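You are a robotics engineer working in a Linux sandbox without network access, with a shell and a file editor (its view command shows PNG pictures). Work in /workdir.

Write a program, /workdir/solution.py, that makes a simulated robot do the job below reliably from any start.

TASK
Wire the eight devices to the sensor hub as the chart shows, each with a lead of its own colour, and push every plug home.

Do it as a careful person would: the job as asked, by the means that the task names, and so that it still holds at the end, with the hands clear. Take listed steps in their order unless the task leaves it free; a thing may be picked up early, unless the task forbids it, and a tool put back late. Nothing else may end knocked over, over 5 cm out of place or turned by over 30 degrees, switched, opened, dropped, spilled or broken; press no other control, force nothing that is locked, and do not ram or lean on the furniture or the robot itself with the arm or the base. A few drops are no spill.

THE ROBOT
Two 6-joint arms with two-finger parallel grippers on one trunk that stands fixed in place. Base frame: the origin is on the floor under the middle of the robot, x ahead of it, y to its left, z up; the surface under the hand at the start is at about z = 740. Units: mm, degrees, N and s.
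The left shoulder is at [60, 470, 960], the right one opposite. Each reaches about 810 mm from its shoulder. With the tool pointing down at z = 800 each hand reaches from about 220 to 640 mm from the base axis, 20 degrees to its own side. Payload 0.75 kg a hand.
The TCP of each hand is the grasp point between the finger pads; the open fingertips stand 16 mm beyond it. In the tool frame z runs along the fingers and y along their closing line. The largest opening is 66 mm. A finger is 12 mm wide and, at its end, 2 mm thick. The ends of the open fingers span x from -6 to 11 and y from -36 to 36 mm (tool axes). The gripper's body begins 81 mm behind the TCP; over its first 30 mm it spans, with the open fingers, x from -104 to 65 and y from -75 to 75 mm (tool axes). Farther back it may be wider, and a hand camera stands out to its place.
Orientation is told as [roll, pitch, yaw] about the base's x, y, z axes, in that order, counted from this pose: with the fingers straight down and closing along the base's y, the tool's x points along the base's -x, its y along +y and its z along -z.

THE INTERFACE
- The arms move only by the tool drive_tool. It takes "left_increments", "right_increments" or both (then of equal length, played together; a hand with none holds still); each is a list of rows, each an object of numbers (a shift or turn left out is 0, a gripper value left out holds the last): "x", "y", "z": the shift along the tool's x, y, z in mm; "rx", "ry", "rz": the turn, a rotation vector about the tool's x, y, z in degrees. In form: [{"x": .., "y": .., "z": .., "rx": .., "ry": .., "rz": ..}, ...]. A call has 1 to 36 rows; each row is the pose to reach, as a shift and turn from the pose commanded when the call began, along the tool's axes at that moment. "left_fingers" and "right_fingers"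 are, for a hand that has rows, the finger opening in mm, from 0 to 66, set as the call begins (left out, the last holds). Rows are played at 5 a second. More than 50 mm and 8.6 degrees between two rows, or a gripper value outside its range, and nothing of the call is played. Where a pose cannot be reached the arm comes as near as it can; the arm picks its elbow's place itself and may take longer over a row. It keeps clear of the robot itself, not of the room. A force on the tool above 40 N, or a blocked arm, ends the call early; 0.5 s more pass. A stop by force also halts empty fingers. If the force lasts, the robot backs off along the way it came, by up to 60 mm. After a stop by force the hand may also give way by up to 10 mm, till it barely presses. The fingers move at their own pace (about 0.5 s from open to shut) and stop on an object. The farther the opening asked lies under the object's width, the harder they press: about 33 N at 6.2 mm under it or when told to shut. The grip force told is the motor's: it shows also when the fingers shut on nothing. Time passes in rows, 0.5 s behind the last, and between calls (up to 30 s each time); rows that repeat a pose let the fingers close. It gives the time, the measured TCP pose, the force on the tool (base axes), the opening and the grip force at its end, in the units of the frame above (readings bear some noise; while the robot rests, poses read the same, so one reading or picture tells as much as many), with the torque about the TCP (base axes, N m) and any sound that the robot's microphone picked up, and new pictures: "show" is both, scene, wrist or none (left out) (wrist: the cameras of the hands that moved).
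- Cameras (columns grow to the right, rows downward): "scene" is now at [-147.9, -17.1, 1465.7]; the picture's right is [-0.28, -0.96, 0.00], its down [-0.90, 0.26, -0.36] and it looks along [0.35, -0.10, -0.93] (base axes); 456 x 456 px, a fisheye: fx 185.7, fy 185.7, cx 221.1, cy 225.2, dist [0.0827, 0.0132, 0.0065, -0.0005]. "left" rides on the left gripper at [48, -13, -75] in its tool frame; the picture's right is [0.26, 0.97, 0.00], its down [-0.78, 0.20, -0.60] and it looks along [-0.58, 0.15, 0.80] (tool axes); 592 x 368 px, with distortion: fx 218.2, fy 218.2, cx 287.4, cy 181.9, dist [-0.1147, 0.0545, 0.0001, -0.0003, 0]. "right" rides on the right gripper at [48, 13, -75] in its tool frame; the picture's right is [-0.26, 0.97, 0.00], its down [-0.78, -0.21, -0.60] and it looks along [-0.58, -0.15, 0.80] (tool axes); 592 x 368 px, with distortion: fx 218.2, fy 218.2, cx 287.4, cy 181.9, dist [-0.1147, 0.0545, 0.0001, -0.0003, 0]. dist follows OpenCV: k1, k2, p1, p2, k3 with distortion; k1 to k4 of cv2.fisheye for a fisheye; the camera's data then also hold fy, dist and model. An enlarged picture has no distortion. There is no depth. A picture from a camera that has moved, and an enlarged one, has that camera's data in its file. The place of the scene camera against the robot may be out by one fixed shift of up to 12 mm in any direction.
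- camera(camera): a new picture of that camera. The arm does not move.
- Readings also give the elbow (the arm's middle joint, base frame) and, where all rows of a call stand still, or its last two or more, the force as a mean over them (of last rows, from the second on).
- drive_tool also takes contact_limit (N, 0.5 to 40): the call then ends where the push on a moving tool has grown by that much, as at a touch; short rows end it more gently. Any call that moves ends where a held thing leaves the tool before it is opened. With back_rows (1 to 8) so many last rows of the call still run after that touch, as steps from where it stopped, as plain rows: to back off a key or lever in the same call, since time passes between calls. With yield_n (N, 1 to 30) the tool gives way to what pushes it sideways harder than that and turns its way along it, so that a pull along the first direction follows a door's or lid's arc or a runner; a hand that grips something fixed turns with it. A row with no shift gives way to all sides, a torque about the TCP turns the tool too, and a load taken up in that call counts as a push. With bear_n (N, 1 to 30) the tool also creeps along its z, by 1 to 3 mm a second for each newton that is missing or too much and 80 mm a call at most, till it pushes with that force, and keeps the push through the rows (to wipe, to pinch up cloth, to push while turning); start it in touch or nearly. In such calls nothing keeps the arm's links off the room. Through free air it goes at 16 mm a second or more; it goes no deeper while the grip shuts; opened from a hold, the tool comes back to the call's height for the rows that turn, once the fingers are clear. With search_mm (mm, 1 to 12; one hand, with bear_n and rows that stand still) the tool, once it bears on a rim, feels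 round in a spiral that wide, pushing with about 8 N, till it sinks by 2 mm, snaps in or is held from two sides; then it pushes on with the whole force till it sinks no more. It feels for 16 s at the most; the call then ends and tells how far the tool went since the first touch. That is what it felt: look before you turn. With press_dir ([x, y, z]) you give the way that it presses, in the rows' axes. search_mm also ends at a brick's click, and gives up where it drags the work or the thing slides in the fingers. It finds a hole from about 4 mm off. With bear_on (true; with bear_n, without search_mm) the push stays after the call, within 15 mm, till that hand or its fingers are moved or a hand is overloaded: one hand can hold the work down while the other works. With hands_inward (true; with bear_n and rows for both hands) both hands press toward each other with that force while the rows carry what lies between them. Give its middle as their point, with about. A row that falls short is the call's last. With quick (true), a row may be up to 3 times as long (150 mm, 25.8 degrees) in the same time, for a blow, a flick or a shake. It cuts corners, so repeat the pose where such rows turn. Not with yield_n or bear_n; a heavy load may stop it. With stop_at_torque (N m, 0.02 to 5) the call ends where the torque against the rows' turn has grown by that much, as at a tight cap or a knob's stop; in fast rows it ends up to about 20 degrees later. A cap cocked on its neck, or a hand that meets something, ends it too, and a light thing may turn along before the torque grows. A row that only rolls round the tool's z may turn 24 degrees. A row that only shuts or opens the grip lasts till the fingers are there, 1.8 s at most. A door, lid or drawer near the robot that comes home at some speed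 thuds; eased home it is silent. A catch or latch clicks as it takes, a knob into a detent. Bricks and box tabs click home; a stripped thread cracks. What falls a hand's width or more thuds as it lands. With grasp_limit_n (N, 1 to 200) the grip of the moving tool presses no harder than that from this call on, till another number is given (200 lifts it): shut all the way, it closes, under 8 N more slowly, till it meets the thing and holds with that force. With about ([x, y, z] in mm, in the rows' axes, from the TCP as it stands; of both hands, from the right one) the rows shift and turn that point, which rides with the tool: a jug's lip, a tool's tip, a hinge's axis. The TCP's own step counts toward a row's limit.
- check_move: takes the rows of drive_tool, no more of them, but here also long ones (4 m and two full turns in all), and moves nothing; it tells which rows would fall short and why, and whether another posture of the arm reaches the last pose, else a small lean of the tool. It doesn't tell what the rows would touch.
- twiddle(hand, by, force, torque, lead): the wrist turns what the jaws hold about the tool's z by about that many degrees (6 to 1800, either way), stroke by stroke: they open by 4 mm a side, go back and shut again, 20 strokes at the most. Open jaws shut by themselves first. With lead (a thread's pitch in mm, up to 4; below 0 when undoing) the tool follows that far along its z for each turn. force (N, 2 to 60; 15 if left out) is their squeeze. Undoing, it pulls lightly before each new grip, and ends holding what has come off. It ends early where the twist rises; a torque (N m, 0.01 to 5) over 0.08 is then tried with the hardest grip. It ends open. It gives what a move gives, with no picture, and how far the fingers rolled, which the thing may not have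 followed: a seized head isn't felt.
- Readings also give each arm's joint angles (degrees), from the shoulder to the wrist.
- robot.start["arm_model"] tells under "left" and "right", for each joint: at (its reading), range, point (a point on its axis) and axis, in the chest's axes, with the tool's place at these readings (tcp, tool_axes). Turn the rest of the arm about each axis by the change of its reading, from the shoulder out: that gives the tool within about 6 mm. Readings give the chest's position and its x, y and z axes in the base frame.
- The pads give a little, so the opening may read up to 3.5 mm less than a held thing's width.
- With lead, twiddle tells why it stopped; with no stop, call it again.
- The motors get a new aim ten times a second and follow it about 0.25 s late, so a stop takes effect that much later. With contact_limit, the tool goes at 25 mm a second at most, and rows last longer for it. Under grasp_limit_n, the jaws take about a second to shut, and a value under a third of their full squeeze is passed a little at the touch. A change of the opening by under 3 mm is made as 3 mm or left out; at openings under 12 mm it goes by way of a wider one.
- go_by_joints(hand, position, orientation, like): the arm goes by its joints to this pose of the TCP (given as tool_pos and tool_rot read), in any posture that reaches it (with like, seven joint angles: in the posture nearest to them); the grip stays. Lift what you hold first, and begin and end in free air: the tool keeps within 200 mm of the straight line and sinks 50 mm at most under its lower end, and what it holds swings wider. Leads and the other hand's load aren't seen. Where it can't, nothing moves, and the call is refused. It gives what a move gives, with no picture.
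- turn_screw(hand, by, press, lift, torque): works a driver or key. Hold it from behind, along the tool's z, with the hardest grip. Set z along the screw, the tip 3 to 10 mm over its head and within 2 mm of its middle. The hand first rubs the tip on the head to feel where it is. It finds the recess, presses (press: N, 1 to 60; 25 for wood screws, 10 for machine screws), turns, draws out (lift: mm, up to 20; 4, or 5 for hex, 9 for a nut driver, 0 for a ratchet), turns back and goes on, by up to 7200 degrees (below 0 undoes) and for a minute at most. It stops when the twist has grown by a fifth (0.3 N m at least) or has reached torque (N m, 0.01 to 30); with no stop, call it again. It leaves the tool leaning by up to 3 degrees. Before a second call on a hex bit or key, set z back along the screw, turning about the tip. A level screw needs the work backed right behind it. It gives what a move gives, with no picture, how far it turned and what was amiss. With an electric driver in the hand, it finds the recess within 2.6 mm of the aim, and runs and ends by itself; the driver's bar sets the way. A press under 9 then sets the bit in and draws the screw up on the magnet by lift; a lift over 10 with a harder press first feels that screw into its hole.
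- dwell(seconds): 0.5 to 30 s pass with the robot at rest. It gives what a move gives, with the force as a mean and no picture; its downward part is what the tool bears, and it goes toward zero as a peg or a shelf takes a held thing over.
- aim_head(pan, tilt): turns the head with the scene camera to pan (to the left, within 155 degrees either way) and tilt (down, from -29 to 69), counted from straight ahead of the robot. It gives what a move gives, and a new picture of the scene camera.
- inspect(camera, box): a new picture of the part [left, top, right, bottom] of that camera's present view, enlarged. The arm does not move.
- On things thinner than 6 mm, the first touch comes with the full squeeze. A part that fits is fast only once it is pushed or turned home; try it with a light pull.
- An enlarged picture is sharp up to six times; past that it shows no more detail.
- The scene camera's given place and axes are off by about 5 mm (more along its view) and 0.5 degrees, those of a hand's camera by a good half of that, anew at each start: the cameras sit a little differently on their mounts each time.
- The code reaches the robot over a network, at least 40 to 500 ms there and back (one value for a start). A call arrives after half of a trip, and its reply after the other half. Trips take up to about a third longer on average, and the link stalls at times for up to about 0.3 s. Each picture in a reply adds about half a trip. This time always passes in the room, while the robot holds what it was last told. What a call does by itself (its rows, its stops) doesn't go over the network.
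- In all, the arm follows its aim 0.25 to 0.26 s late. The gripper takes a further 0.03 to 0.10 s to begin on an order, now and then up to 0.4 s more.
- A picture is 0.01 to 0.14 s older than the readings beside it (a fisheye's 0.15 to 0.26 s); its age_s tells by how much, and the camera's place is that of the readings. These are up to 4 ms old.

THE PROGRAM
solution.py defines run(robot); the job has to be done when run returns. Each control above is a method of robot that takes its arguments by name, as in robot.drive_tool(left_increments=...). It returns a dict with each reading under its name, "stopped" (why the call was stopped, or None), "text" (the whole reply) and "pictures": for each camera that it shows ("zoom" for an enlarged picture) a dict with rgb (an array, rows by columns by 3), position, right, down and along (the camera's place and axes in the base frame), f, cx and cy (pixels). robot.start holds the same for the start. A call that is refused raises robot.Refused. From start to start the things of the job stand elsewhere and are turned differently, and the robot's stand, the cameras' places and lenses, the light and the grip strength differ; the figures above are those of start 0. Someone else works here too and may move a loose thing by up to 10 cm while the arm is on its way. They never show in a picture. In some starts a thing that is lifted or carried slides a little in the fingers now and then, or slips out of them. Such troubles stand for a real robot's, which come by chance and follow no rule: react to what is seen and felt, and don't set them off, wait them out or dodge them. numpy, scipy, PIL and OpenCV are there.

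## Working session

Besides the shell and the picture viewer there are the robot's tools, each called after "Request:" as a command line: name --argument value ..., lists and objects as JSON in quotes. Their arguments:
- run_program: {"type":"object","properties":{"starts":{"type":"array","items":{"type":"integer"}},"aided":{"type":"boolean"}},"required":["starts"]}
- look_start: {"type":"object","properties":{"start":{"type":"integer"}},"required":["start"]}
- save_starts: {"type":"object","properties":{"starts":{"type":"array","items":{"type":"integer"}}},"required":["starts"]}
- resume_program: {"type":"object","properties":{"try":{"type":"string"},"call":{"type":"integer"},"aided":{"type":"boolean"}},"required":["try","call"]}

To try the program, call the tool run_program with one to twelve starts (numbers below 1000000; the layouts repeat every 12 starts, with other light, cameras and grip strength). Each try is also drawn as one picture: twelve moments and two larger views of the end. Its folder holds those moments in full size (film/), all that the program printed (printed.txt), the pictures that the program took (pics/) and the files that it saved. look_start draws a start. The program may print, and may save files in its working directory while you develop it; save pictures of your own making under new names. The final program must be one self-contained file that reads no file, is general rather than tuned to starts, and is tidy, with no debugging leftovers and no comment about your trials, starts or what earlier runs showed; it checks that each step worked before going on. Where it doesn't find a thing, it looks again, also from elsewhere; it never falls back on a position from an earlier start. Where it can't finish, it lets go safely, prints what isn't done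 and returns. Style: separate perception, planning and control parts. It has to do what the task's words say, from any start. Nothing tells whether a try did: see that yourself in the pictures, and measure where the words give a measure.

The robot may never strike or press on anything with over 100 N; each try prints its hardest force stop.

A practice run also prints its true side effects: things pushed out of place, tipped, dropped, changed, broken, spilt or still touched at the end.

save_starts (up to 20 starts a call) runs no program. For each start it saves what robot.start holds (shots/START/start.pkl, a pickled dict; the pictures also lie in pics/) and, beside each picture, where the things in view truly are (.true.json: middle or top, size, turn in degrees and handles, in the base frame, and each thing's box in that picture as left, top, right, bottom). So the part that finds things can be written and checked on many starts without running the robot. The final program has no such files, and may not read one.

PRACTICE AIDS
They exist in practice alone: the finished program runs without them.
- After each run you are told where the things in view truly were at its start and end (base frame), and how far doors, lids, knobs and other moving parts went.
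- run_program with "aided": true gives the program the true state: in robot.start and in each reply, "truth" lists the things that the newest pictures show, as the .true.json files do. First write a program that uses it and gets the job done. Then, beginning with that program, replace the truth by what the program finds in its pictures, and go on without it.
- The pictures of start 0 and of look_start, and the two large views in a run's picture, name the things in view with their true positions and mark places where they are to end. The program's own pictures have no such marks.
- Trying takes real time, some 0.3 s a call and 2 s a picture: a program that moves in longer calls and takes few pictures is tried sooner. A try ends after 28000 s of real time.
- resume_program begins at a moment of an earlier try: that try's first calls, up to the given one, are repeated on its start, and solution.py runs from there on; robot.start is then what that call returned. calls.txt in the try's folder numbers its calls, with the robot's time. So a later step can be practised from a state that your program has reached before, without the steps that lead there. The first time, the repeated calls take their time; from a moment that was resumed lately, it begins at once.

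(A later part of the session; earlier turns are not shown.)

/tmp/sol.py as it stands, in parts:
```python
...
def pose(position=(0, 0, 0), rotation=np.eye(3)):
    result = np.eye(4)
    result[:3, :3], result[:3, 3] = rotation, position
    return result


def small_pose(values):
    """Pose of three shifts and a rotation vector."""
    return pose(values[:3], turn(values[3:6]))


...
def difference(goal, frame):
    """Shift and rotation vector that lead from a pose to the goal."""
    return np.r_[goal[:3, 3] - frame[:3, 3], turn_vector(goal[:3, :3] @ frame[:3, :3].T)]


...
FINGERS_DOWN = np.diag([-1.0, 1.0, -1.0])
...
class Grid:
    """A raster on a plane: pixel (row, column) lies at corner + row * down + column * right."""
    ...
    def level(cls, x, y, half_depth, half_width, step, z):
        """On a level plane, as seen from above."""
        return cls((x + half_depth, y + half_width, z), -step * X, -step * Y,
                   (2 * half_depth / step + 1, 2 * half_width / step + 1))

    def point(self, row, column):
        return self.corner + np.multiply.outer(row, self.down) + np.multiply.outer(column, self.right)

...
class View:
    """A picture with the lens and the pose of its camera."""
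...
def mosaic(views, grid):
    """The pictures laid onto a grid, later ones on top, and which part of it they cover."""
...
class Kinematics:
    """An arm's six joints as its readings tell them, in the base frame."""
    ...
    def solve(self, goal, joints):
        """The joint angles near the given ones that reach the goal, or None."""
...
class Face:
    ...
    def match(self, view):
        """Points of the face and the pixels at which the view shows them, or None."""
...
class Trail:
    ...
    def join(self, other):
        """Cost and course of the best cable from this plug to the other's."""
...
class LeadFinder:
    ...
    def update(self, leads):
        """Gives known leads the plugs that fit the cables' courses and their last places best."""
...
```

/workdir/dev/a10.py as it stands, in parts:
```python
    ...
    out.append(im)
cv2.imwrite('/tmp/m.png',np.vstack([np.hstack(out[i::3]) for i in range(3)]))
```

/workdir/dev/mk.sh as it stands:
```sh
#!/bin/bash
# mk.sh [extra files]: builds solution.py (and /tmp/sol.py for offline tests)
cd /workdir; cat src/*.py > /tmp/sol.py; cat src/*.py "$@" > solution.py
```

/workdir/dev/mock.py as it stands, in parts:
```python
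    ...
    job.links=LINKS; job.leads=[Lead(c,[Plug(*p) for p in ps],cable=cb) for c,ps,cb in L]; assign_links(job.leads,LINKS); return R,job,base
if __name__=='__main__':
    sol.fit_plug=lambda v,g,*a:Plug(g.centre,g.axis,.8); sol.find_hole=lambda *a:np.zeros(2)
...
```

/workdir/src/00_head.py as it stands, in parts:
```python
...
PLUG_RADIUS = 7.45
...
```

```bash
cd /workdir; cat > dev/lg.py <<'E'
import pickle,sys,numpy as np
exec(open('/tmp/sol.py').read())
np.set_printoptions(suppress=True,linewidth=200,precision=2)
def load(d):
    out=[]
    with open(d+'/data.pkl','rb') as f:
        while True:
            try: out.append(pickle.load(f))
            except EOFError: break
    return out
def reading(r,side): return pose(r[side+'_tool_pos'],Rotation.from_euler('xyz',r[side+'_tool_rot'],degrees=True).as_matrix()@FINGERS_DOWN)
def unpv(d):
    v=View.__new__(View); v.__dict__.update(d); v.rgb=cv2.imdecode(d['rgb'],1); return v
def aims(L):
    st=L['start']; aim={s:reading(st,s) for s in('left','right')}
    for n,(name,k,r) in enumerate(L['log'],1):
        if name=='go_by_joints': aim[k['hand']]=pose(k['position'],FINGERS_DOWN)
        if name=='drive_tool':
            s='left' if 'left_increments' in k else 'right'
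            row=k[s+'_increments'][-1]; aim[s]=aim[s]@small_pose(np.array([row.get(c,0) for c in('x','y','z','rx','ry','rz')]))
            yield n,s,aim[s],r,k
            if r['stopped']: aim[s]=reading(r,s)
E
bash dev/mk.sh; cat > dev/b1.py <<'E'
exec(open('dev/lg.py').read())
import glob
for d in sorted(glob.glob('runs/017*')):
    L=[e for e in load(d) if e['tag']=='log'][0]; st=L['start']
    K={s:Kinematics(st['arm_model'][s],pose(st['chest position'],np.transpose(st['chest axes']))) for s in('left','right')}
    for n,s,aim,r,k in aims(L):
        df=difference(aim,reading(r,s)); 
        q=np.array(r[s+'_joint angles'])[K[s].used]; qa=K[s].solve(aim,q)
        snap='snap' in r['text']
        if r['stopped'] or (np.linalg.norm(df[:3])>62): print(d[-2:],n,s[0],'y %4.0f'%r[s+'_tool_pos'][1],'lead %3.0f rot %4.1f'%(np.linalg.norm(df[:3]),np.linalg.norm(df[3:])),None if qa is None else (qa-q).round(1),'F',r[s+'_ft_force'],'SNAP'*snap,(r['stopped'] or '')[11:60])
E
python dev/b1.py
```

```text
18 62 l y  106 lead  65 rot  5.9 [-5.3 -1.3 -1.5 -1.8 -1.   0.2] F [-28.3, 7.4, 0.3]  
18 63 l y  106 lead  72 rot  6.7 [-5.8 -1.4 -1.5 -2.1 -1.1  0.3] F [-27.9, 6.7, 1.0]  
18 64 l y  106 lead  76 rot  6.8 [-6.3 -1.5 -1.8 -2.2 -0.5  0.3] F [-24.0, 2.5, -2.0] SNAP 
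18 87 l y  175 lead  63 rot  5.9 [-5.4 -1.3 -1.9 -2.1 -0.7  0.1] F [-27.6, 4.5, -0.6]  
18 88 l y  175 lead  66 rot  6.2 [-5.7 -1.6 -1.6 -2.3 -0.6  0.4] F [-25.9, 1.6, -2.5] SNAP 
18 109 r y   15 lead  90 rot  8.0 [-6.9 -1.1 -2.  -0.4 -1.2 -0.3] F [-28.4, -9.9, 2.0]  
18 110 r y   14 lead  97 rot  8.6 [-7.4 -1.5 -1.3 -0.2 -1.7 -0.6] F [-24.9, -3.6, 1.1] SNAP 
18 111 r y   73 lead 105 rot  9.3 [-8.3 -1.4 -1.  -1.6 -1.5  0.5] F [3.0, 6.0, 0.1]  
18 112 r y   67 lead  96 rot  8.8 [-7.5 -1.4 -1.1 -1.4 -1.7  0.5] F [2.2, 2.0, -0.4]  
18 113 r y   69 lead  93 rot  9.1 [-7.7 -2.4  0.  -0.8 -2.3 -0.5] F [7.1, 12.7, -4.4]  
18 118 r y  -92 lead  73 rot  8.7 [-7.9 -0.6 -1.  -2.7 -1.5  2.4] F [-6.5, -8.0, 3.4]  
18 120 r y  -60 lead  69 rot  7.9 [-7.2 -0.8 -1.  -3.  -1.1  2.1] F [-3.0, -5.2, -0.8]  
18 121 r y  -60 lead  69 rot  7.9 [-7.2 -0.8 -1.  -3.  -1.1  2.1] F [-2.3, -5.4, -0.9]  
18 122 r y  -33 lead  65 rot  8.1 [-6.6 -1.9 -0.2 -2.9 -1.7  1.9] F [1.5, 1.2, -5.6]  
18 164 l y    1 lead  86 rot  8.1 [-6.7 -0.7 -2.3 -0.6 -1.2  0.3] F [-27.2, 5.5, 0.7]  
18 165 l y    0 lead  96 rot  8.9 [-7.4 -0.9 -2.2 -0.9 -1.5  0.3] F [-24.2, 3.3, 1.8]  
18 166 l y    2 lead 106 rot 10.1 [-8.2 -0.7 -2.4 -0.5 -2.1  0.1] F [-4.0, 3.6, 2.4]  
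18 167 l y    1 lead 115 rot 10.7 [-9.  -0.9 -2.5 -0.6 -2.2 -0.2] F [-8.8, 4.9, 3.7]  
18 168 l y    1 lead 125 rot 11.7 [-9.8 -0.9 -2.6 -0.9 -2.4  0.1] F [-8.3, 1.5, 3.6]  
18 169 l y  -48 lead  91 rot  8.4 [-7.1 -0.9 -2.1 -1.  -1.4  0.3] F [4.2, -3.4, -1.4]  
18 170 l y  -46 lead  96 rot  8.9 [-7.8 -0.7 -2.4 -1.3 -1.4  0.3] F [-6.3, 5.5, 0.9]  
18 172 l y  -44 lead  96 rot  8.9 [-7.7 -0.2 -2.7 -1.3 -1.4  0.6] F [-9.5, 8.8, 4.3]  
18 173 l y  -42 lead  96 rot  8.8 [-7.8 -0.3 -2.5 -0.8 -1.4 -0.2] F [-9.1, 9.2, 4.2]  
18 174 l y  -40 lead 101 rot  9.6 [-7.6 -2.  -1.8 -1.  -2.1  0. ] F [-0.2, -0.7, -3.3]  
18 175 l y  -14 lead  97 rot  8.9 [-7.5 -0.5 -2.8 -1.1 -1.3  0.5] F [-4.3, 4.1, 2.9]  
18 176 l y  -53 lead  92 rot  8.5 [-7.5 -0.1 -2.5 -1.2 -1.2  0.6] F [-2.6, 3.4, 3.5]  
18 177 l y  -35 lead  97 rot  9.1 [-7.7 -0.7 -2.9 -1.5 -1.3  0.7] F [-2.4, 2.7, -0.2]  
18 179 l y  -39 lead 103 rot  9.6 [-7.6 -1.8 -2.9 -1.7 -1.2  0.8] F [-1.2, -0.4, -4.6]  
18 180 l y  -38 lead  96 rot  9.1 [-7.7 -0.  -2.8 -1.1 -1.6  0.4] F [-9.2, 10.8, 4.2]  
18 181 l y  -38 lead  96 rot  8.8 [-7.7 -0.  -2.9 -1.  -1.4  0.1] F [-9.2, 9.4, 4.0]  
18 182 l y  -14 lead  97 rot  9.1 [-7.6 -0.2 -2.9 -1.2 -1.4  0.7] F [-7.7, 7.4, 2.0]  
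18 183 l y  -53 lead  91 rot  8.2 [-7.4  0.1 -2.5 -1.3 -1.1  0.4] F [1.4, -0.6, 1.8]  
18 184 l y  -36 lead  96 rot  9.0 [-7.8 -0.4 -2.8 -1.7 -1.3  0.8] F [-2.7, 3.2, 1.2]  
18 186 l y  -39 lead 103 rot  9.9 [-7.7 -1.8 -2.6 -1.1 -1.7  0.1] F [0.9, -3.0, -6.0]  
18 187 l y  -38 lead  96 rot  9.1 [-7.8  0.4 -3.  -1.3 -1.6  0.7] F [-9.1, 11.2, 4.2]  
18 188 l y  -37 lead  97 rot  9.0 [-7.8  0.4 -3.5 -1.6 -1.   0.9] F [-9.0, 8.1, 4.1]  
18 189 l y  -12 lead  97 rot  8.9 [-7.6 -0.  -3.4 -1.6 -1.   0.8] F [-6.0, 3.3, 1.8]  
18 190 l y  -49 lead  92 rot  8.4 [-7.3  0.2 -2.9 -2.2 -1.2  1.3] F [-2.8, 3.2, 3.2]  
18 191 l y  -35 lead  97 rot  9.4 [-7.7 -0.4 -2.6 -1.8 -1.7  1.3] F [-5.4, 7.9, 0.7]  
18 193 l y  -37 lead 103 rot  9.7 [-7.6 -1.9 -2.6 -1.2 -1.5  0.2] F [0.4, -2.0, -5.8]  
18 194 l y  -38 lead  97 rot  8.9 [-7.7  0.2 -3.2 -2.3 -1.1  1.2] F [-6.4, 6.5, 4.1]  
18 195 l y  -38 lead  97 rot  8.8 [-7.7  0.1 -3.5 -2.5 -0.8  1.4] F [-9.8, 8.3, 3.3]  
18 196 l y  -13 lead  96 rot  9.1 [-7.6 -0.3 -2.8 -0.8 -1.5  0.3] F [-5.8, 5.9, 3.2]  
18 197 l y  -52 lead  90 rot  8.2 [-7.3  0.  -2.3 -1.6 -1.2  0.8] F [0.5, 0.7, 4.4]  
18 198 l y  -36 lead  97 rot  9.0 [-7.8 -0.5 -2.8 -1.5 -1.1  0.7] F [-1.7, 1.7, 1.0]  
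18 200 l y  -40 lead 103 rot  9.9 [-7.8 -1.9 -2.2 -0.4 -2.1 -0.4] F [-0.1, 0.9, -5.8]  
18 201 l y  -38 lead  96 rot  9.1 [-7.7  0.  -3.1 -2.3 -1.3  1.8] F [-8.1, 10.6, 3.9]  
18 202 l y  -38 lead  97 rot  9.1 [-7.7 -0.  -3.2 -2.2 -1.2  1.4] F [-9.1, 8.8, 4.9]  
18 203 l y  -15 lead  96 rot  9.1 [-7.6 -0.5 -2.4 -0.7 -1.6  0.4] F [-10.5, 9.8, 3.2]  
18 204 l y  -54 lead  93 rot  8.4 [-7.4  0.1 -2.7 -1.7 -1.1  0.9] F [0.3, 0.6, 1.6]  
18 205 l y  -35 lead  98 rot  9.4 [-7.8 -0.4 -3.1 -1.4 -1.3  0.9] F [-2.1, 2.5, -0.5]  
18 207 l y  -36 lead  95 rot  8.8 [-7.5  0.2 -3.3 -1.9 -1.4  0.9] F [-9.2, 8.2, 3.1]  
18 208 l y  -38 lead  97 rot  9.0 [-7.8  0.  -2.9 -1.6 -1.5  0.6] F [-9.0, 9.4, 3.5]  
18 209 l y  -39 lead 101 rot  9.6 [-7.7 -1.4 -2.7 -0.5 -1.4 -0.2] F [-1.0, 2.0, -4.7]  
18 210 l y  -13 lead  97 rot  9.0 [-7.7 -0.1 -3.1 -1.1 -1.1  0.5] F [-9.8, 9.5, 2.8]  
18 211 l y  -51 lead  92 rot  8.5 [-7.4  0.3 -2.8 -1.8 -1.2  1.2] F [-1.8, 2.4, 2.9]  
18 212 l y  -34 lead  96 rot  9.1 [-7.7 -0.2 -3.2 -1.2 -1.4  0.6] F [-6.5, 7.8, 1.3]  
18 214 l y  -37 lead 103 rot  9.8 [-7.7 -1.6 -3.  -1.3 -1.4  0.5] F [0.3, 0.6, -6.6]  
18 215 l y  -37 lead  96 rot  9.0 [-7.7  0.2 -3.4 -1.9 -1.   1.2] F [-9.3, 11.2, 4.7]  
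18 216 l y  -37 lead  97 rot  9.1 [-7.8  0.2 -3.4 -1.4 -0.9  0.8] F [-9.7, 9.9, 3.7]  
18 217 l y  -14 lead  96 rot  8.9 [-7.6 -0.1 -3.  -1.5 -1.4  0.7] F [-6.1, 3.5, 4.2]  
18 218 l y  -53 lead  92 rot  8.2 [-7.6 -0.3 -1.9 -0.6 -1.3 -0.1] F [0.5, 0.8, 3.1]  
18 219 l y  -36 lead  97 rot  9.2 [-7.8 -0.7 -2.7 -1.7 -1.6  0.8] F [-3.3, 2.4, 1.1]  
18 220 l y  -63 lead  88 rot  9.1 [-7.1 -1.6 -1.4 -3.1 -1.9  2.3] F [6.3, -9.1, -6.4]  
18 222 l y  197 lead  63 rot  9.0 [-8.   1.2 -2.1 -4.2 -0.9  4.5] F [-7.0, 3.7, 12.3]  
18 234 r y -289 lead  64 rot  8.8 [-8.4  1.5 -2.6 -4.5 -2.1  4.4] F [-17.7, -7.0, 25.9]  
18 235 r y -281 lead  68 rot  9.2 [-8.8  1.1 -1.9 -3.9 -1.   3.8] F [-8.8, 0.2, 13.7]  
18 248 l y  280 lead  64 rot  9.6 [-9.   2.1 -2.1 -2.3 -3.2  2.3] F [-15.1, 2.0, 22.5]  
18 256 r y  -99 lead  76 rot  8.8 [-8.2 -0.2 -1.5 -3.  -1.7  2.2] F [-5.6, -7.2, 2.5]  
18 258 r y  -70 lead  69 rot  7.9 [-7.3  0.  -1.4 -3.  -1.5  2.1] F [-4.6, -9.3, 1.4]  
18 259 r y  -70 lead  70 rot  7.9 [-7.3  0.  -1.4 -3.  -1.5  2.1] F [-4.8, -9.6, 2.2]  
18 260 r y  -42 lead  68 rot  8.2 [-7.  -1.8 -0.3 -3.  -2.2  1.7] F [1.9, 1.2, -6.6]  
18 265 l y  142 lead  68 rot  8.9 [-7.6  0.5 -1.7 -3.9 -1.5  4.1] F [-5.0, 6.3, 4.0]  
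18 267 l y  114 lead  63 rot  7.9 [-7.2  0.3 -1.4 -3.7 -1.5  3.2] F [-4.5, 7.2, 2.3]  
18 268 l y  114 lead  64 rot  7.9 [-7.2  0.3 -1.4 -3.8 -1.5  3.2] F [-3.1, 5.8, 2.7]  
18 278 r y -180 lead  64 rot  8.7 [-8.7  2.  -2.  -6.8 -1.8  6.1] F [-14.1, -14.1, 23.8]  
18 279 r y -171 lead  68 rot  9.0 [-9.   1.5 -1.3 -6.1 -0.9  5.5] F [-8.7, -2.6, 15.8]  
18 282 r y -151 lead  74 rot  5.1 [ -1.5 -10.7  -1.1   4.8   9.4  -4.3] F [1.7, -1.2, -4.5]  
18 283 r y -150 lead 406 rot 18.5 [-66.1 -69.7  17.1  34.   54.7 -91.5] F [0.7, 1.8, -4.9]  
18 287 l y   48 lead  81 rot  9.0 [-7.6  0.1 -2.5 -2.4 -0.7  1.8] F [-7.6, 13.3, 3.0]  
18 289 l y   59 lead  81 rot  8.4 [-7.6  0.4 -2.8 -2.3 -0.3  1.2] F [-1.8, 3.7, 2.5]  
18 290 l y   58 lead  87 rot  8.7 [-8.4  1.4 -3.5 -2.3 -0.6  1.2] F [-11.7, 12.4, 12.6]  
18 291 l y   58 lead  92 rot  8.8 [-9.   2.  -3.5 -2.2 -1.6  1.2] F [-18.6, 17.6, 20.4]  
18 292 l y   57 lead  91 rot  9.1 [-8.9  1.7 -3.3 -1.6 -1.1  1.3] F [-12.4, 10.2, 16.1]  
18 295 l y   -3 lead  73 rot  8.4 [-6.5 -2.  -1.5 -2.1 -1.3  1.4] F [6.3, -14.1, -8.6]  
19 84 l y   90 lead  65 rot  5.6 [-5.4 -1.  -2.1 -1.7 -0.6 -0.2] F [-28.9, 10.8, 3.5]  
19 85 l y   91 lead  69 rot  6.0 [-5.7 -1.3 -1.8 -1.9 -0.3  0.1] F [-25.8, 6.2, -1.6] SNAP 
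19 128 r y    7 lead  89 rot  8.0 [-6.9 -1.4 -1.3 -0.1 -1.2 -0.2] F [-25.3, -7.3, -1.0]  
19 129 r y    6 lead  98 rot  8.6 [-7.6 -1.3 -1.7 -1.3 -1.1  0.6] F [-3.9, -2.8, 1.9]  row 2 (right hand): the arm was blocked; the comm
19 220 l y  -46 lead  94 rot  7.5 [-7.6 -1.3 -1.2 -0.9 -0.7 -0.1] F [-17.4, -0.3, 2.0]  
19 221 l y  -46 lead 103 rot  8.0 [-8.4 -1.3 -1.  -0.  -0.7 -1.1] F [-1.6, 0.3, 1.1]  row 2 (left hand): the arm was blocked; the comma
19 222 l y  -48 lead  61 rot  1.0 [ 2.2 -9.2  6.9 -3.2  2.2  4.1] F [-9.4, 11.2, 3.5]  row 2 (left hand): the force on the tool passed i
20 62 l y   98 lead  63 rot  5.9 [-5.2 -1.1 -1.6 -1.7 -1.   0.4] F [-25.7, 6.0, 2.3]  
20 63 l y   98 lead  67 rot  6.1 [-5.6 -1.3 -1.5 -1.8 -0.6  0.4] F [-22.3, 3.4, 0.5] SNAP 
20 94 l y   29 lead  76 rot  6.9 [-6.1 -1.1 -1.7 -1.9 -0.8  1. ] F [-27.9, 8.9, 2.2]  
20 95 l y   29 lead  83 rot  7.3 [-6.8 -1.3 -1.5 -1.8 -0.9  0.7] F [-20.5, 1.5, 0.7]  
20 96 l y   30 lead  91 rot  7.8 [-7.6 -1.3 -1.7 -0.8 -0.9 -0.3] F [-25.2, 4.5, 0.9] SNAP 
20 141 r y -147 lead  62 rot  5.9 [-5.2 -1.3 -2.1 -2.1 -0.5  0.3] F [-22.4, -0.4, -0.4] SNAP 
20 162 l y  -40 lead  90 rot  7.7 [-6.9 -1.2 -1.2 -1.2 -1.2  0.5] F [-23.5, 8.3, 0.4] SNAP 
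20 205 r y  -77 lead  67 rot  5.9 [-5.4 -0.8 -2.4 -1.7 -0.4 -0.1] F [-27.4, -8.7, 1.3]  
20 206 r y  -77 lead  71 rot  6.1 [-5.8 -1.2 -2.  -1.8 -0.3 -0.1] F [-22.5, -4.4, -0.2] SNAP 
20 265 l y   -6 lead  86 rot  7.9 [-6.6 -1.1 -1.7 -0.7 -1.2  0.2] F [-27.8, 8.5, 2.6]  
20 266 l y   -6 lead  96 rot  8.8 [-7.4 -1.2 -1.7 -0.7 -1.5 -0. ] F [-25.5, 3.5, 1.9]  
20 267 l y   -6 lead 103 rot  9.5 [-8.1 -1.3 -1.4 -0.8 -1.6  0.2] F [6.1, -4.7, 1.4] SNAP row 2 (left hand): the arm was blocked; the comma
20 268 l y   -1 lead  55 rot  1.6 [ 2.7 -7.3  4.7 -3.4  1.7  4.6] F [3.5, -2.5, 0.7]  row 3 (left hand): the force on the tool passed i
21 61 l y   87 lead  63 rot  5.6 [-5.2 -1.  -1.7 -1.7 -0.6  0. ] F [-19.5, 3.8, 0.9] SNAP 
21 155 r y   19 lead  87 rot  7.8 [-6.8 -1.  -1.8 -1.5 -1.   1. ] F [-27.4, -7.8, 2.7]  
21 156 r y   18 lead  95 rot  8.4 [-7.6 -1.1 -1.8 -0.5 -0.9  0.2] F [1.6, 1.1, 0.4]  row 2 (right hand): the arm was blocked; the comm
21 157 r y   21 lead  61 rot  1.2 [ 2.3 -9.1  6.9 -4.2  1.3  5.3] F [-10.3, -8.6, 4.0]  row 3 (right hand): the force on the tool passed 
22 62 l y   98 lead  63 rot  6.0 [-5.2 -1.2 -1.4 -2.1 -1.2  0.5] F [-27.0, 7.4, 0.9]  
22 63 l y   99 lead  67 rot  6.2 [-5.4 -1.4 -1.4 -2.3 -0.5  0.7] F [-19.7, -0.1, -0.9] SNAP 
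22 106 r y    7 lead  88 rot  7.7 [-7.  -1.2 -1.7  0.  -1.  -0.6] F [-23.6, -5.5, 0.9]  
22 107 r y    6 lead  98 rot  8.6 [-7.7 -1.1 -2.  -1.  -1.   0.2] F [-2.8, -2.4, 1.4]  row 2 (right hand): the arm was blocked; the comm
22 162 l y  -36 lead  90 rot  7.7 [-7.1 -1.9  0.3 -0.8 -2.2  0.1] F [-21.5, 4.3, 1.9] SNAP 
22 206 r y  -94 lead  70 rot  6.9 [-5.6 -1.1 -2.  -1.3 -1.3  0.1] F [-29.4, -6.3, 0.8]  
22 207 r y  -94 lead  77 rot  7.6 [-6.2 -1.2 -2.  -1.4 -1.5  0.2] F [-25.5, -3.0, -0.3]  
22 208 r y  -95 lead  82 rot  7.9 [-6.6 -1.2 -2.2 -1.7 -1.2  0.2] F [-25.1, -1.1, -1.6] SNAP 
22 251 l y   17 lead  38 rot  4.1 [-2.7 -1.1 -0.1  1.5 -1.7 -1.7] F [-0.1, 0.2, 0.4]  row 8 (left hand): the held thing left the tool; 
22 273 l y   66 lead  71 rot  6.7 [-5.6 -1.3 -1.6 -1.8 -1.2  0.4] F [-24.0, 6.5, 1.4]  
22 274 l y   66 lead  79 rot  7.3 [-6.3 -1.4 -1.7 -2.  -1.3  0.4] F [-17.6, -2.3, 0.8]  
22 275 l y   66 lead  84 rot  7.7 [-6.8 -1.4 -1.8 -2.  -0.9  0.5] F [-21.9, -0.1, -1.3] SNAP 
22 318 r y -130 lead  64 rot  6.0 [-5.3 -0.9 -2.2 -2.1 -0.2  0.5] F [-19.1, -1.8, -2.7] SNAP 
22 485 r y -442 lead  47 rot  7.4 [-0.9 -1.3 -3.2 -0.1 -2.9  0.1] F [0.9, -0.4, 0.5]  row 2 (right hand): the force on the tool passed 
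22 510 l y   33 lead  78 rot  7.0 [-6.2 -0.7 -2.4 -1.4 -0.7  0.3] F [-25.7, 7.0, 3.6]  
22 511 l y   33 lead  83 rot  7.5 [-6.7 -1.  -2.1 -1.8 -0.6  0.7] F [-18.8, 0.4, 0.1] SNAP 
23 83 l y   85 lead  63 rot  5.4 [-5.3 -0.8 -2.1 -1.7 -0.2 -0.2] F [-25.2, 9.3, 3.6]  
23 84 l y   85 lead  68 rot  5.7 [-5.7 -1.1 -1.9 -1.9 -0.  -0.3] F [-22.9, 4.8, 0.5] SNAP 
23 127 r y   13 lead  89 rot  8.0 [-6.8 -1.  -2.2 -0.6 -1.   0.1] F [-28.2, -7.5, 2.2]  
23 128 r y   12 lead  95 rot  8.5 [-7.3 -1.3 -1.5 -0.8 -1.4  0.2] F [-24.2, -3.9, 0.3] SNAP 
23 267 l y  -50 lead  90 rot  7.6 [-7.1 -1.  -1.3 -0.3 -1.   0.1] F [-18.7, 5.9, 3.6] SNAP 
23 310 r y  -89 lead  67 rot  6.1 [-5.4 -1.2 -1.6 -2.  -1.   0.2] F [-26.8, -8.1, 1.3]  
23 311 r y  -89 lead  72 rot  6.6 [-5.9 -1.6 -1.  -2.2 -1.5  0.2] F [-23.5, -4.1, -2.1] SNAP 
23 389 l y   50 lead  67 rot  5.8 [-5.6 -1.1 -1.5 -1.9  0.1  0.4] F [-21.6, 4.3, 0.7] SNAP 
23 427 r y -226 lead 103 rot  3.0 [-12.9   8.   -4.    1.5  -5.4 -13.4] F [-8.1, -5.0, 1.7]  row 11 (right hand): the force on the tool passed
24 84 l y   97 lead  64 rot  5.7 [-5.1 -1.  -2.1 -2.  -0.6  0.1] F [-25.2, 8.2, 1.3]  
24 85 l y   97 lead  67 rot  6.1 [-5.5 -1.5 -1.3 -2.2 -0.8  0.3] F [-24.6, 4.9, -2.3] SNAP 
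24 128 r y   21 lead  88 rot  7.9 [-6.9 -1.  -1.9 -1.3 -0.8  1. ] F [-24.9, -6.2, 2.7]  
24 129 r y   21 lead  97 rot  8.8 [-7.5 -1.2 -1.8 -2.2 -1.1  1.7] F [4.1, 2.4, 0.1]  row 2 (right hand): the arm was blocked; the comm
24 177 r y -153 lead  64 rot  5.7 [-5.3 -1.3 -2.1 -2.2 -0.2  0.1] F [-18.6, 2.5, -0.3] SNAP 
24 204 l y  240 lead  12 rot  0.5 [ 1.1 -1.3  0.7  0.4  1.1  0.6] F [-5.1, 2.3, 0.7]  row 3 (left hand): the force on the tool passed i
24 264 l y  288 lead  28 rot  2.2 [-2.8  0.7 -2.5 -1.6 -0.9 -0.5] F [-4.0, -1.4, 3.1]  row 2 (left hand): the force on the tool passed i
24 334 r y -117 lead  67 rot  6.0 [-5.6 -1.5 -1.2 -2.2 -1.4  0.2] F [-18.8, 2.0, -1.2]  
24 335 r y -117 lead  74 rot  6.5 [-6.3 -1.5 -1.6 -2.4 -1.3 -0.1] F [-24.5, -3.3, -0.4]  
24 336 r y -117 lead  78 rot  7.0 [-6.6 -1.7 -1.4 -2.3 -0.9  0.3] F [-26.3, -3.4, -2.2] SNAP 
24 356 r y   22 lead  88 rot  7.9 [-7.  -1.2 -1.2  0.  -1.8 -0.6] F [-27.3, -8.8, 2.3]  
24 357 r y   22 lead  98 rot  8.6 [-7.8 -1.3 -1.2 -0.1 -1.8 -0.7] F [3.4, 2.1, 1.1]  row 2 (right hand): the arm was blocked; the comm
24 382 l y   -4 lead  81 rot  6.6 [-6.4 -0.9 -2.3 -0.7 -0.  -0.3] F [-19.2, 7.5, 1.4]  
24 383 l y   -3 lead  87 rot  6.9 [-7.  -1.1 -2.1 -0.6  0.  -0.7] F [-18.5, 1.4, 0.7] SNAP 
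24 402 l y  -40 lead  63 rot  4.9 [-4.8 -0.6 -2.8  3.1  0.2 -3.9] F [-17.1, 10.2, 7.6]  
24 409 l y  -45 lead  78 rot  6.3 [-6.  -0.7 -2.5 -0.3 -0.  -0.7] F [-21.8, 12.7, 7.9]  
24 416 l y  -42 lead  74 rot  5.9 [-5.5 -0.8 -3.1  1.2 -0.2 -2.4] F [-21.8, 14.3, 5.2]  
24 423 l y  -42 lead  73 rot  5.9 [-5.5 -0.9 -2.5  0.7 -0.6 -1.7] F [-18.9, 11.2, 5.0]  
24 430 l y  -41 lead  64 rot  4.9 [-4.8 -0.8 -2.8  2.8  0.3 -3.9] F [-14.0, 5.5, 3.7]  
24 437 l y  -42 lead  66 rot  5.3 [-5.  -0.6 -2.8  1.7  0.5 -2.7] F [-17.8, 8.2, 5.7]  
24 443 l y  -43 lead  64 rot  5.2 [-4.9 -0.9 -2.4  2.6  0.5 -3.3] F [-14.6, 5.4, 5.4]  
24 450 l y  -44 lead  63 rot  5.3 [-4.8 -0.5 -2.6  1.7  0.6 -2.4] F [-12.9, 2.4, 5.9]  
24 493 r y   21 lead  88 rot  7.9 [-7.  -1.  -1.7 -0.8 -1.   0.6] F [-21.5, -3.2, 2.9]  
24 494 r y   21 lead  95 rot  8.2 [-7.4 -1.3 -1.3 -1.5 -1.   0.8] F [-23.1, -3.4, 1.2] SNAP 
25 62 l y   98 lead  63 rot  5.6 [-5.1 -1.  -2.  -1.5 -0.6 -0.1] F [-26.7, 8.0, 1.6]  
25 63 l y   99 lead  69 rot  6.2 [-5.7 -1.2 -2.  -1.8 -0.7  0.1] F [-23.4, 1.4, 1.2]  
25 64 l y   99 lead  73 rot  6.5 [-6.1 -1.3 -1.9 -1.8 -0.5 -0. ] F [-27.1, 6.2, 0.0] SNAP 
25 105 r y   16 lead  88 rot  7.9 [-6.8 -1.  -2.  -0.9 -1.   0.4] F [-27.6, -8.2, 3.7]  
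25 106 r y   15 lead  95 rot  8.6 [-7.3 -1.2 -1.6 -1.  -1.4  0.5] F [-20.6, -4.7, 0.1] SNAP 
25 195 l y  -52 lead  99 rot  9.0 [-7.2 -1.4 -2.4 -1.7 -1.7  0.6] F [-35.3, 17.4, 2.2]  
25 202 l y  -50 lead  96 rot  8.6 [-7.1 -1.4 -2.2 -1.3 -1.2  0.7] F [-29.5, 13.4, 0.3]  
25 210 l y  -23 lead  67 rot  6.0 [-5.1 -0.5 -2.2 -0.5 -1.  -0.1] F [-31.7, 19.8, 7.4]  
25 211 l y  -24 lead  79 rot  7.2 [-5.9 -0.7 -1.7 -0.9 -1.9  0.3] F [0.9, -0.2, 0.4]  row 2 (left hand): the force on the tool passed i
25 236 r y  -85 lead  66 rot  5.9 [-5.4 -1.3 -1.6 -1.4 -1.1 -0.3] F [-21.4, -3.3, 1.6]  
25 237 r y  -86 lead  70 rot  6.3 [-5.7 -1.6 -1.5 -1.7 -0.8  0.1] F [-23.2, -4.4, -0.9] SNAP 
25 341 l y   -5 lead  83 rot  7.3 [-6.5 -1.1 -2.  -1.6 -0.8  0.6] F [-28.1, 10.9, 2.3]  
25 342 l y   -3 lead  89 rot  7.6 [-7.  -1.3 -1.7 -1.5 -0.7  0.4] F [-18.2, 0.8, 0.0] SNAP 
25 386 r y -119 lead  68 rot  6.0 [-5.7 -1.3 -2.  -1.7 -0.7 -0.3] F [-27.9, -6.4, 1.3]  
25 387 r y -120 lead  72 rot  6.4 [-6.1 -1.7 -1.7 -1.8 -0.4 -0.1] F [-24.7, -3.0, -2.7] SNAP 
25 430 l y   64 lead  69 rot  6.4 [-5.5 -1.2 -1.6 -1.4 -1.1  0.3] F [-26.9, 8.3, 0.5]  
25 431 l y   64 lead  77 rot  7.1 [-6.2 -1.4 -1.7 -1.8 -1.2  0.4] F [-21.7, 2.7, 0.4]  
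25 432 l y   65 lead  82 rot  7.2 [-6.7 -1.4 -1.9 -1.9 -0.7  0.3] F [-27.7, 4.6, -1.4] SNAP 
```

```bash
cd /workdir; cat > dev/b2.py <<'E'
exec(open('dev/lg.py').read())
L=[e for e in load('runs/017_start18') if e['tag']=='log'][0]
for n in (111,166): print(n,L['log'][n-1][2]['text'][:420].replace('\n',' | '),'\n')
import re,glob,collections
T=collections.defaultdict(list)
for d in sorted(glob.glob('runs/017*')):
    cur=None
    for l in open(d+'/out.txt'):
        w=l.split()
        if len(w)<3: continue
        if w[2]=='SEAT': cur=[float(w[3]),d[-2:],[],0]; T[cur[0]].append(cur)
        if cur and w[2]=='press':
            v=[float(x) for x in re.findall(r'-?\d+\.?\d*',l.split('tip')[1])]
            if w[3]=='9': cur[2].append([])
            cur[2][-1].append((int(w[3]),v[0],v[6],cur[3])); cur[3]=0
        if cur and 'snap' in l: cur[3]=1
for y in sorted(T):
    s=[]
    for _,st,att,_ in T[y]:
        if not att: continue
        a=att[0]; sn=[p for p in a if p[3]]
        s.append('%s:%s'%(st,('S%d/%.0f'%(sn[0][0],-min(p[2] for p in a)) if sn else 'x%d/%.0f/d%.0f'%(a[-1][0],-min(p[2] for p in a),a[-1][1]))))
    print(int(y),' '.join(s))
E
python dev/b2.py
```

```text
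111 clock: 196.5 | left_tool_pos: [196.7, 471.7, 997.3] | left_tool_rot: [0.1, 0.5, 0.0] | left_ft_force: [0.1, 0.2, 0.2] | left_moment: [0.02, 0.05, 0.01] | left_gripper_width: 21.1 | left_grasp_force: 0.0 | left_joint angles: [-0.6, -42.9, 0.0, 137.4, -0.1, 86.1, -0.7] | left_elbow: [-101.1, 468.0, 1220.2] | right_tool_pos: [445.7, 73.4, 792.2] | right_tool_rot: [38.2, -17.6, -7.0] | right_ft_force: [3.0, 6.0, 0.1] | right_moment: [0.06, -0.1 

166 clock: 300.1 | left_tool_pos: [523.5, 1.5, 788.7] | left_tool_rot: [-36.9, -14.1, 18.1] | left_ft_force: [-4.0, 3.6, 2.4] | left_moment: [0.15, 0.3, -0.13] | left_gripper_width: 13.2 | left_grasp_force: 33.1 | left_joint angles: [43.3, 52.8, 0.0, 67.2, 18.0, 22.3, 42.2] | left_elbow: [260.1, 282.0, 1093.9] | right_tool_pos: [194.1, -452.9, 1008.9] | right_tool_rot: [-0.7, 3.2, 7.3] | right_ft_force: [1.5, 1.7, 0.7] | right_moment: [0.0, 0.0 

-405 22:x24/27/d9 22:x9/20/d3 22:x24/28/d11 23:S22/24 24:S22/28 25:S20/23
-335 20:x24/32/d10 22:S22/26 23:S20/26 24:S22/27 25:x24/32/d9
-265 19:S18/26 23:x9/31/d-6 24:S20/22 25:S22/28
-195 19:S20/24 20:S18/25 22:S20/25 23:S20/26 24:S20/26 25:S20/28
-126 19:S18/25 20:S20/25 22:S18/27 23:S18/22 24:S20/21 25:S18/27
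-90 22:S18/26 24:S22/26 25:S18/28
-54 20:S18/27 22:S20/29 23:S18/27 25:S18/23
-18 19:x16/19/d8 20:S16/24 22:S16/22 23:S16/19 24:x9/17/d-1 25:x9/35/d-14
18 18:x24/27/d8 20:x18/28/d8 24:S18/19 25:S18/28
54 18:S18/28 19:x16/25/d8 20:S20/28 21:x16/27/d8 22:x16/24/d8 22:S18/26 23:S18/28 24:x16/25/d7 24:x16/27/d8 24:S18/23 25:S18/28
90 22:S20/24 23:S16/22 25:S20/28
126 18:S20/28 19:S18/29 20:S18/26 21:S16/20 22:S18/27 23:S18/25 24:S18/25 25:S20/27
195 18:S22/28 19:S20/24 21:x9/35/d-8 22:S18/26 23:S18/26 24:S20/23 25:S18/22
265 19:S22/28 20:S22/28 22:S20/25 23:S18/24 24:x24/34/d8 25:S22/27
335 23:S20/27 24:S20/22 25:S20/27
405 22:S20/24 23:S20/25 24:S20/25 25:S22/26
```

```bash
cd /workdir; cat > dev/b3.py <<'E'
exec(open('dev/lg.py').read())
import glob,collections,re
C=collections.Counter()
for d in sorted(glob.glob('runs/017*')):
    L=[e for e in load(d) if e['tag']=='log'][0]
    for n,(nm,k,r) in enumerate(L['log'],1):
        for l in r['text'].split('\n'):
            if not re.match(r'(clock|left_|right_|chest|head|truth)',l):
                key=(nm,re.sub(r'-?\d+\.?\d*','#',l)[:200],bool(r['stopped']))
                C[key]+=1
                if d.endswith('18') and n in(111,166): print(n,l[:300])
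for k,v in C.most_common(): print(v,k)
print(L['log'][110][2].keys())
E
python dev/b3.py | cut -c1-330
```

```text
111 right joints allow a turn about the tool's z of: [130.0, -210.0]
111 heard: pop
166 left joints allow a turn about the tool's z of: [220.0, -130.0]
1209 ('drive_tool', "right joints allow a turn about the tool's z of: [#, #]", False)
1105 ('drive_tool', "left joints allow a turn about the tool's z of: [#, #]", False)
684 ('inspect', '# times; it has an f, cx and cy of its own', False)
674 ('drive_tool', 'stops so far: #, the hardest at # N', False)
433 ('drive_tool', 'stops so far: #', False)
128 ('camera', 'taken', False)
71 ('drive_tool', 'heard: snap', False)
9 ('drive_tool', 'stops so far: #, the hardest at # N', True)
8 ('drive_tool', "right joints allow a turn about the tool's z of: [#, #]", True)
8 ('drive_tool', "left joints allow a turn about the tool's z of: [#, #]", True)
7 ('drive_tool', 'stops so far: #', True)
6 ('go_by_joints', 'stops so far: #, the hardest at # N', False)
5 ('drive_tool', 'heard: pop', False)
5 ('drive_tool', 'stopped in row # (right hand): the arm was blocked; the commanded pose is now the measured one', True)
5 ('drive_tool', 'stopped in row # (left hand): the force on the tool passed its limit at # N (the readings are from after the stop); the commanded pose is now the measured one', True)
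4 ('go_by_joints', 'stops so far: #', False)
3 ('drive_tool', 'stopped in row # (right hand): the force on the tool passed its limit at # N (the readings are from after the stop); the commanded pose is now the measured one', True)
2 ('drive_tool', "right hand out of reach, approached as far as the arm can: row # (row #: the arm would meet the robot's body; short by # mm and # degrees)", False)
2 ('drive_tool', 'stopped in row # (left hand): the arm was blocked; the commanded pose is now the measured one', True)
2 ('drive_tool', 'heard: pop', True)
1 ('drive_tool', 'heard: snap', True)
1 ('drive_tool', 'stopped in row # (left hand): the held thing left the tool; the commanded pose is now the measured one', True)
1 ('drive_tool', "right hand out of reach, approached as far as the arm can: row # (row #: the arm can't take that pose from this posture; short by # mm and # degrees)", False)
dict_keys(['stopped', 'text', '4.94 times; it has an f, cx and cy of its own', 'truth'])
```

```bash
cd /workdir; cat > dev/b4.py <<'E'
exec(open('dev/lg.py').read())
import sys
def topview(views,step=1.25):
    g=Grid.level(-135,0,165,480,step,PLUG_RADIUS); f=Grid(g.point(-.25,-.25),g.down/2,g.right/2,2*np.array(g.shape))
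    im=cv2.resize(mosaic(views,f)[0],g.shape[::-1],interpolation=cv2.INTER_AREA)
    return g,np.clip(255*(im/min(255,np.percentile(im,99.7)))**0.8,0,255).astype(np.uint8)[...,::-1].copy()
if __name__=='__main__':
    E=[e for e in load(sys.argv[1]) if e['tag']=='table']
    ims=[]
    for k in map(int,sys.argv[2].split(',')):
        if k>=len(E): continue
        g,im=topview([unpv(v) for v in E[k]['views']]); cv2.putText(im,'%d call %d'%(k,E[k]['n']),(5,255),0,.5,(0,255,0)); ims.append(im)
    if len(ims)%2: ims.append(ims[0]*0)
    cv2.imwrite('/tmp/m.png',np.vstack([np.hstack(ims[i:i+2]) for i in range(0,len(ims),2)])); print(len(E))
E
python dev/b4.py runs/017_start23 0,1,2,3,4,5,6,7,8,9; cp /tmp/m.png /tmp/m1.png;  python dev/b4.py runs/017_start23 10,11,12,13,14,15,16,17; grep -E "PICK|SEAT |TROUB" runs/017_start23/out.txt | cut -c1-90
```

```text
18
18
48 68s PICK left grey (-112,56,7 h-10 s0.87) lean 25 roll 0 0 cost 0.0
55 84s SEAT 195.0
69 102s PICK left grey (-42,16,7 h-41 s0.87) lean 28 roll 0 0 cost 1.0
76 118s SEAT 126.0
91 138s PICK right grey (-105,-79,7 h18 s0.77) lean 25 roll 0 0 cost 0.0
98 153s SEAT -195.0
114 173s PICK right grey (-138,-37,7 h48 s0.76) lean 25 roll 0 35 cost 2.7
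121 190s SEAT 54.0
135 210s PICK right yellow (-90,-152,7 h-1 s0.78) lean 25 roll 0 0 cost 0.0
142 225s SEAT -265.0
222 321s TROUBLE a plug does not go into its socket
232 333s PICK left yellow (-69,162,7 h-20 s0.90) lean 25 roll 0 0 cost 0.0
239 349s SEAT 265.0
253 366s PICK left yellow (-64,110,7 h-20 s0.91) lean 28 roll 0 -35 cost 3.9
260 382s SEAT -18.0
274 401s PICK right grey (-69,-290,7 h22 s0.81) lean 19 roll 0 0 cost 0.4
281 415s SEAT -335.0
296 433s PICK right grey (-130,-186,7 h53 s0.80) lean 22 roll 0 8 cost 0.6
303 449s SEAT -54.0
318 469s PICK left grey (-81,287,7 h-19 s0.70) lean 19 roll 0 0 cost 0.4
325 484s SEAT 335.0
340 502s PICK left grey (-75,232,7 h-40 s0.72) lean 22 roll 0 -35 cost 2.4
344 513s TROUBLE the fingers landed on something
351 520s PICK right yellow (-44,-400,7 h9 s0.85) lean 25 roll 8 0 cost 2.3
358 536s SEAT -405.0
375 556s PICK left yellow (-30,402,7 h22 s0.80) lean 32 roll 0 -8 cost 1.1
382 573s SEAT 90.0
396 593s PICK left yellow (-50,318,7 h41 s0.87) lean 25 roll 0 0 cost 0.0
403 608s SEAT 405.0
419 628s PICK right yellow (-82,-180,7 h-59 s0.73) lean 25 roll 0 0 cost 0.0
426 645s SEAT -265.0
427 648s TROUBLE the right arm was stopped (stopped in row 11 (right hand): the force on t
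438 662s PICK right yellow (-33,-152,7 h-39 s0.79) lean 32 roll 0 0 cost 1.0
440 671s TROUBLE a plug is not where it was seen
447 679s PICK right yellow (-57,-106,7 h31 s0.89) lean 25 roll 0 0 cost 0.0
454 694s SEAT -126.0
```

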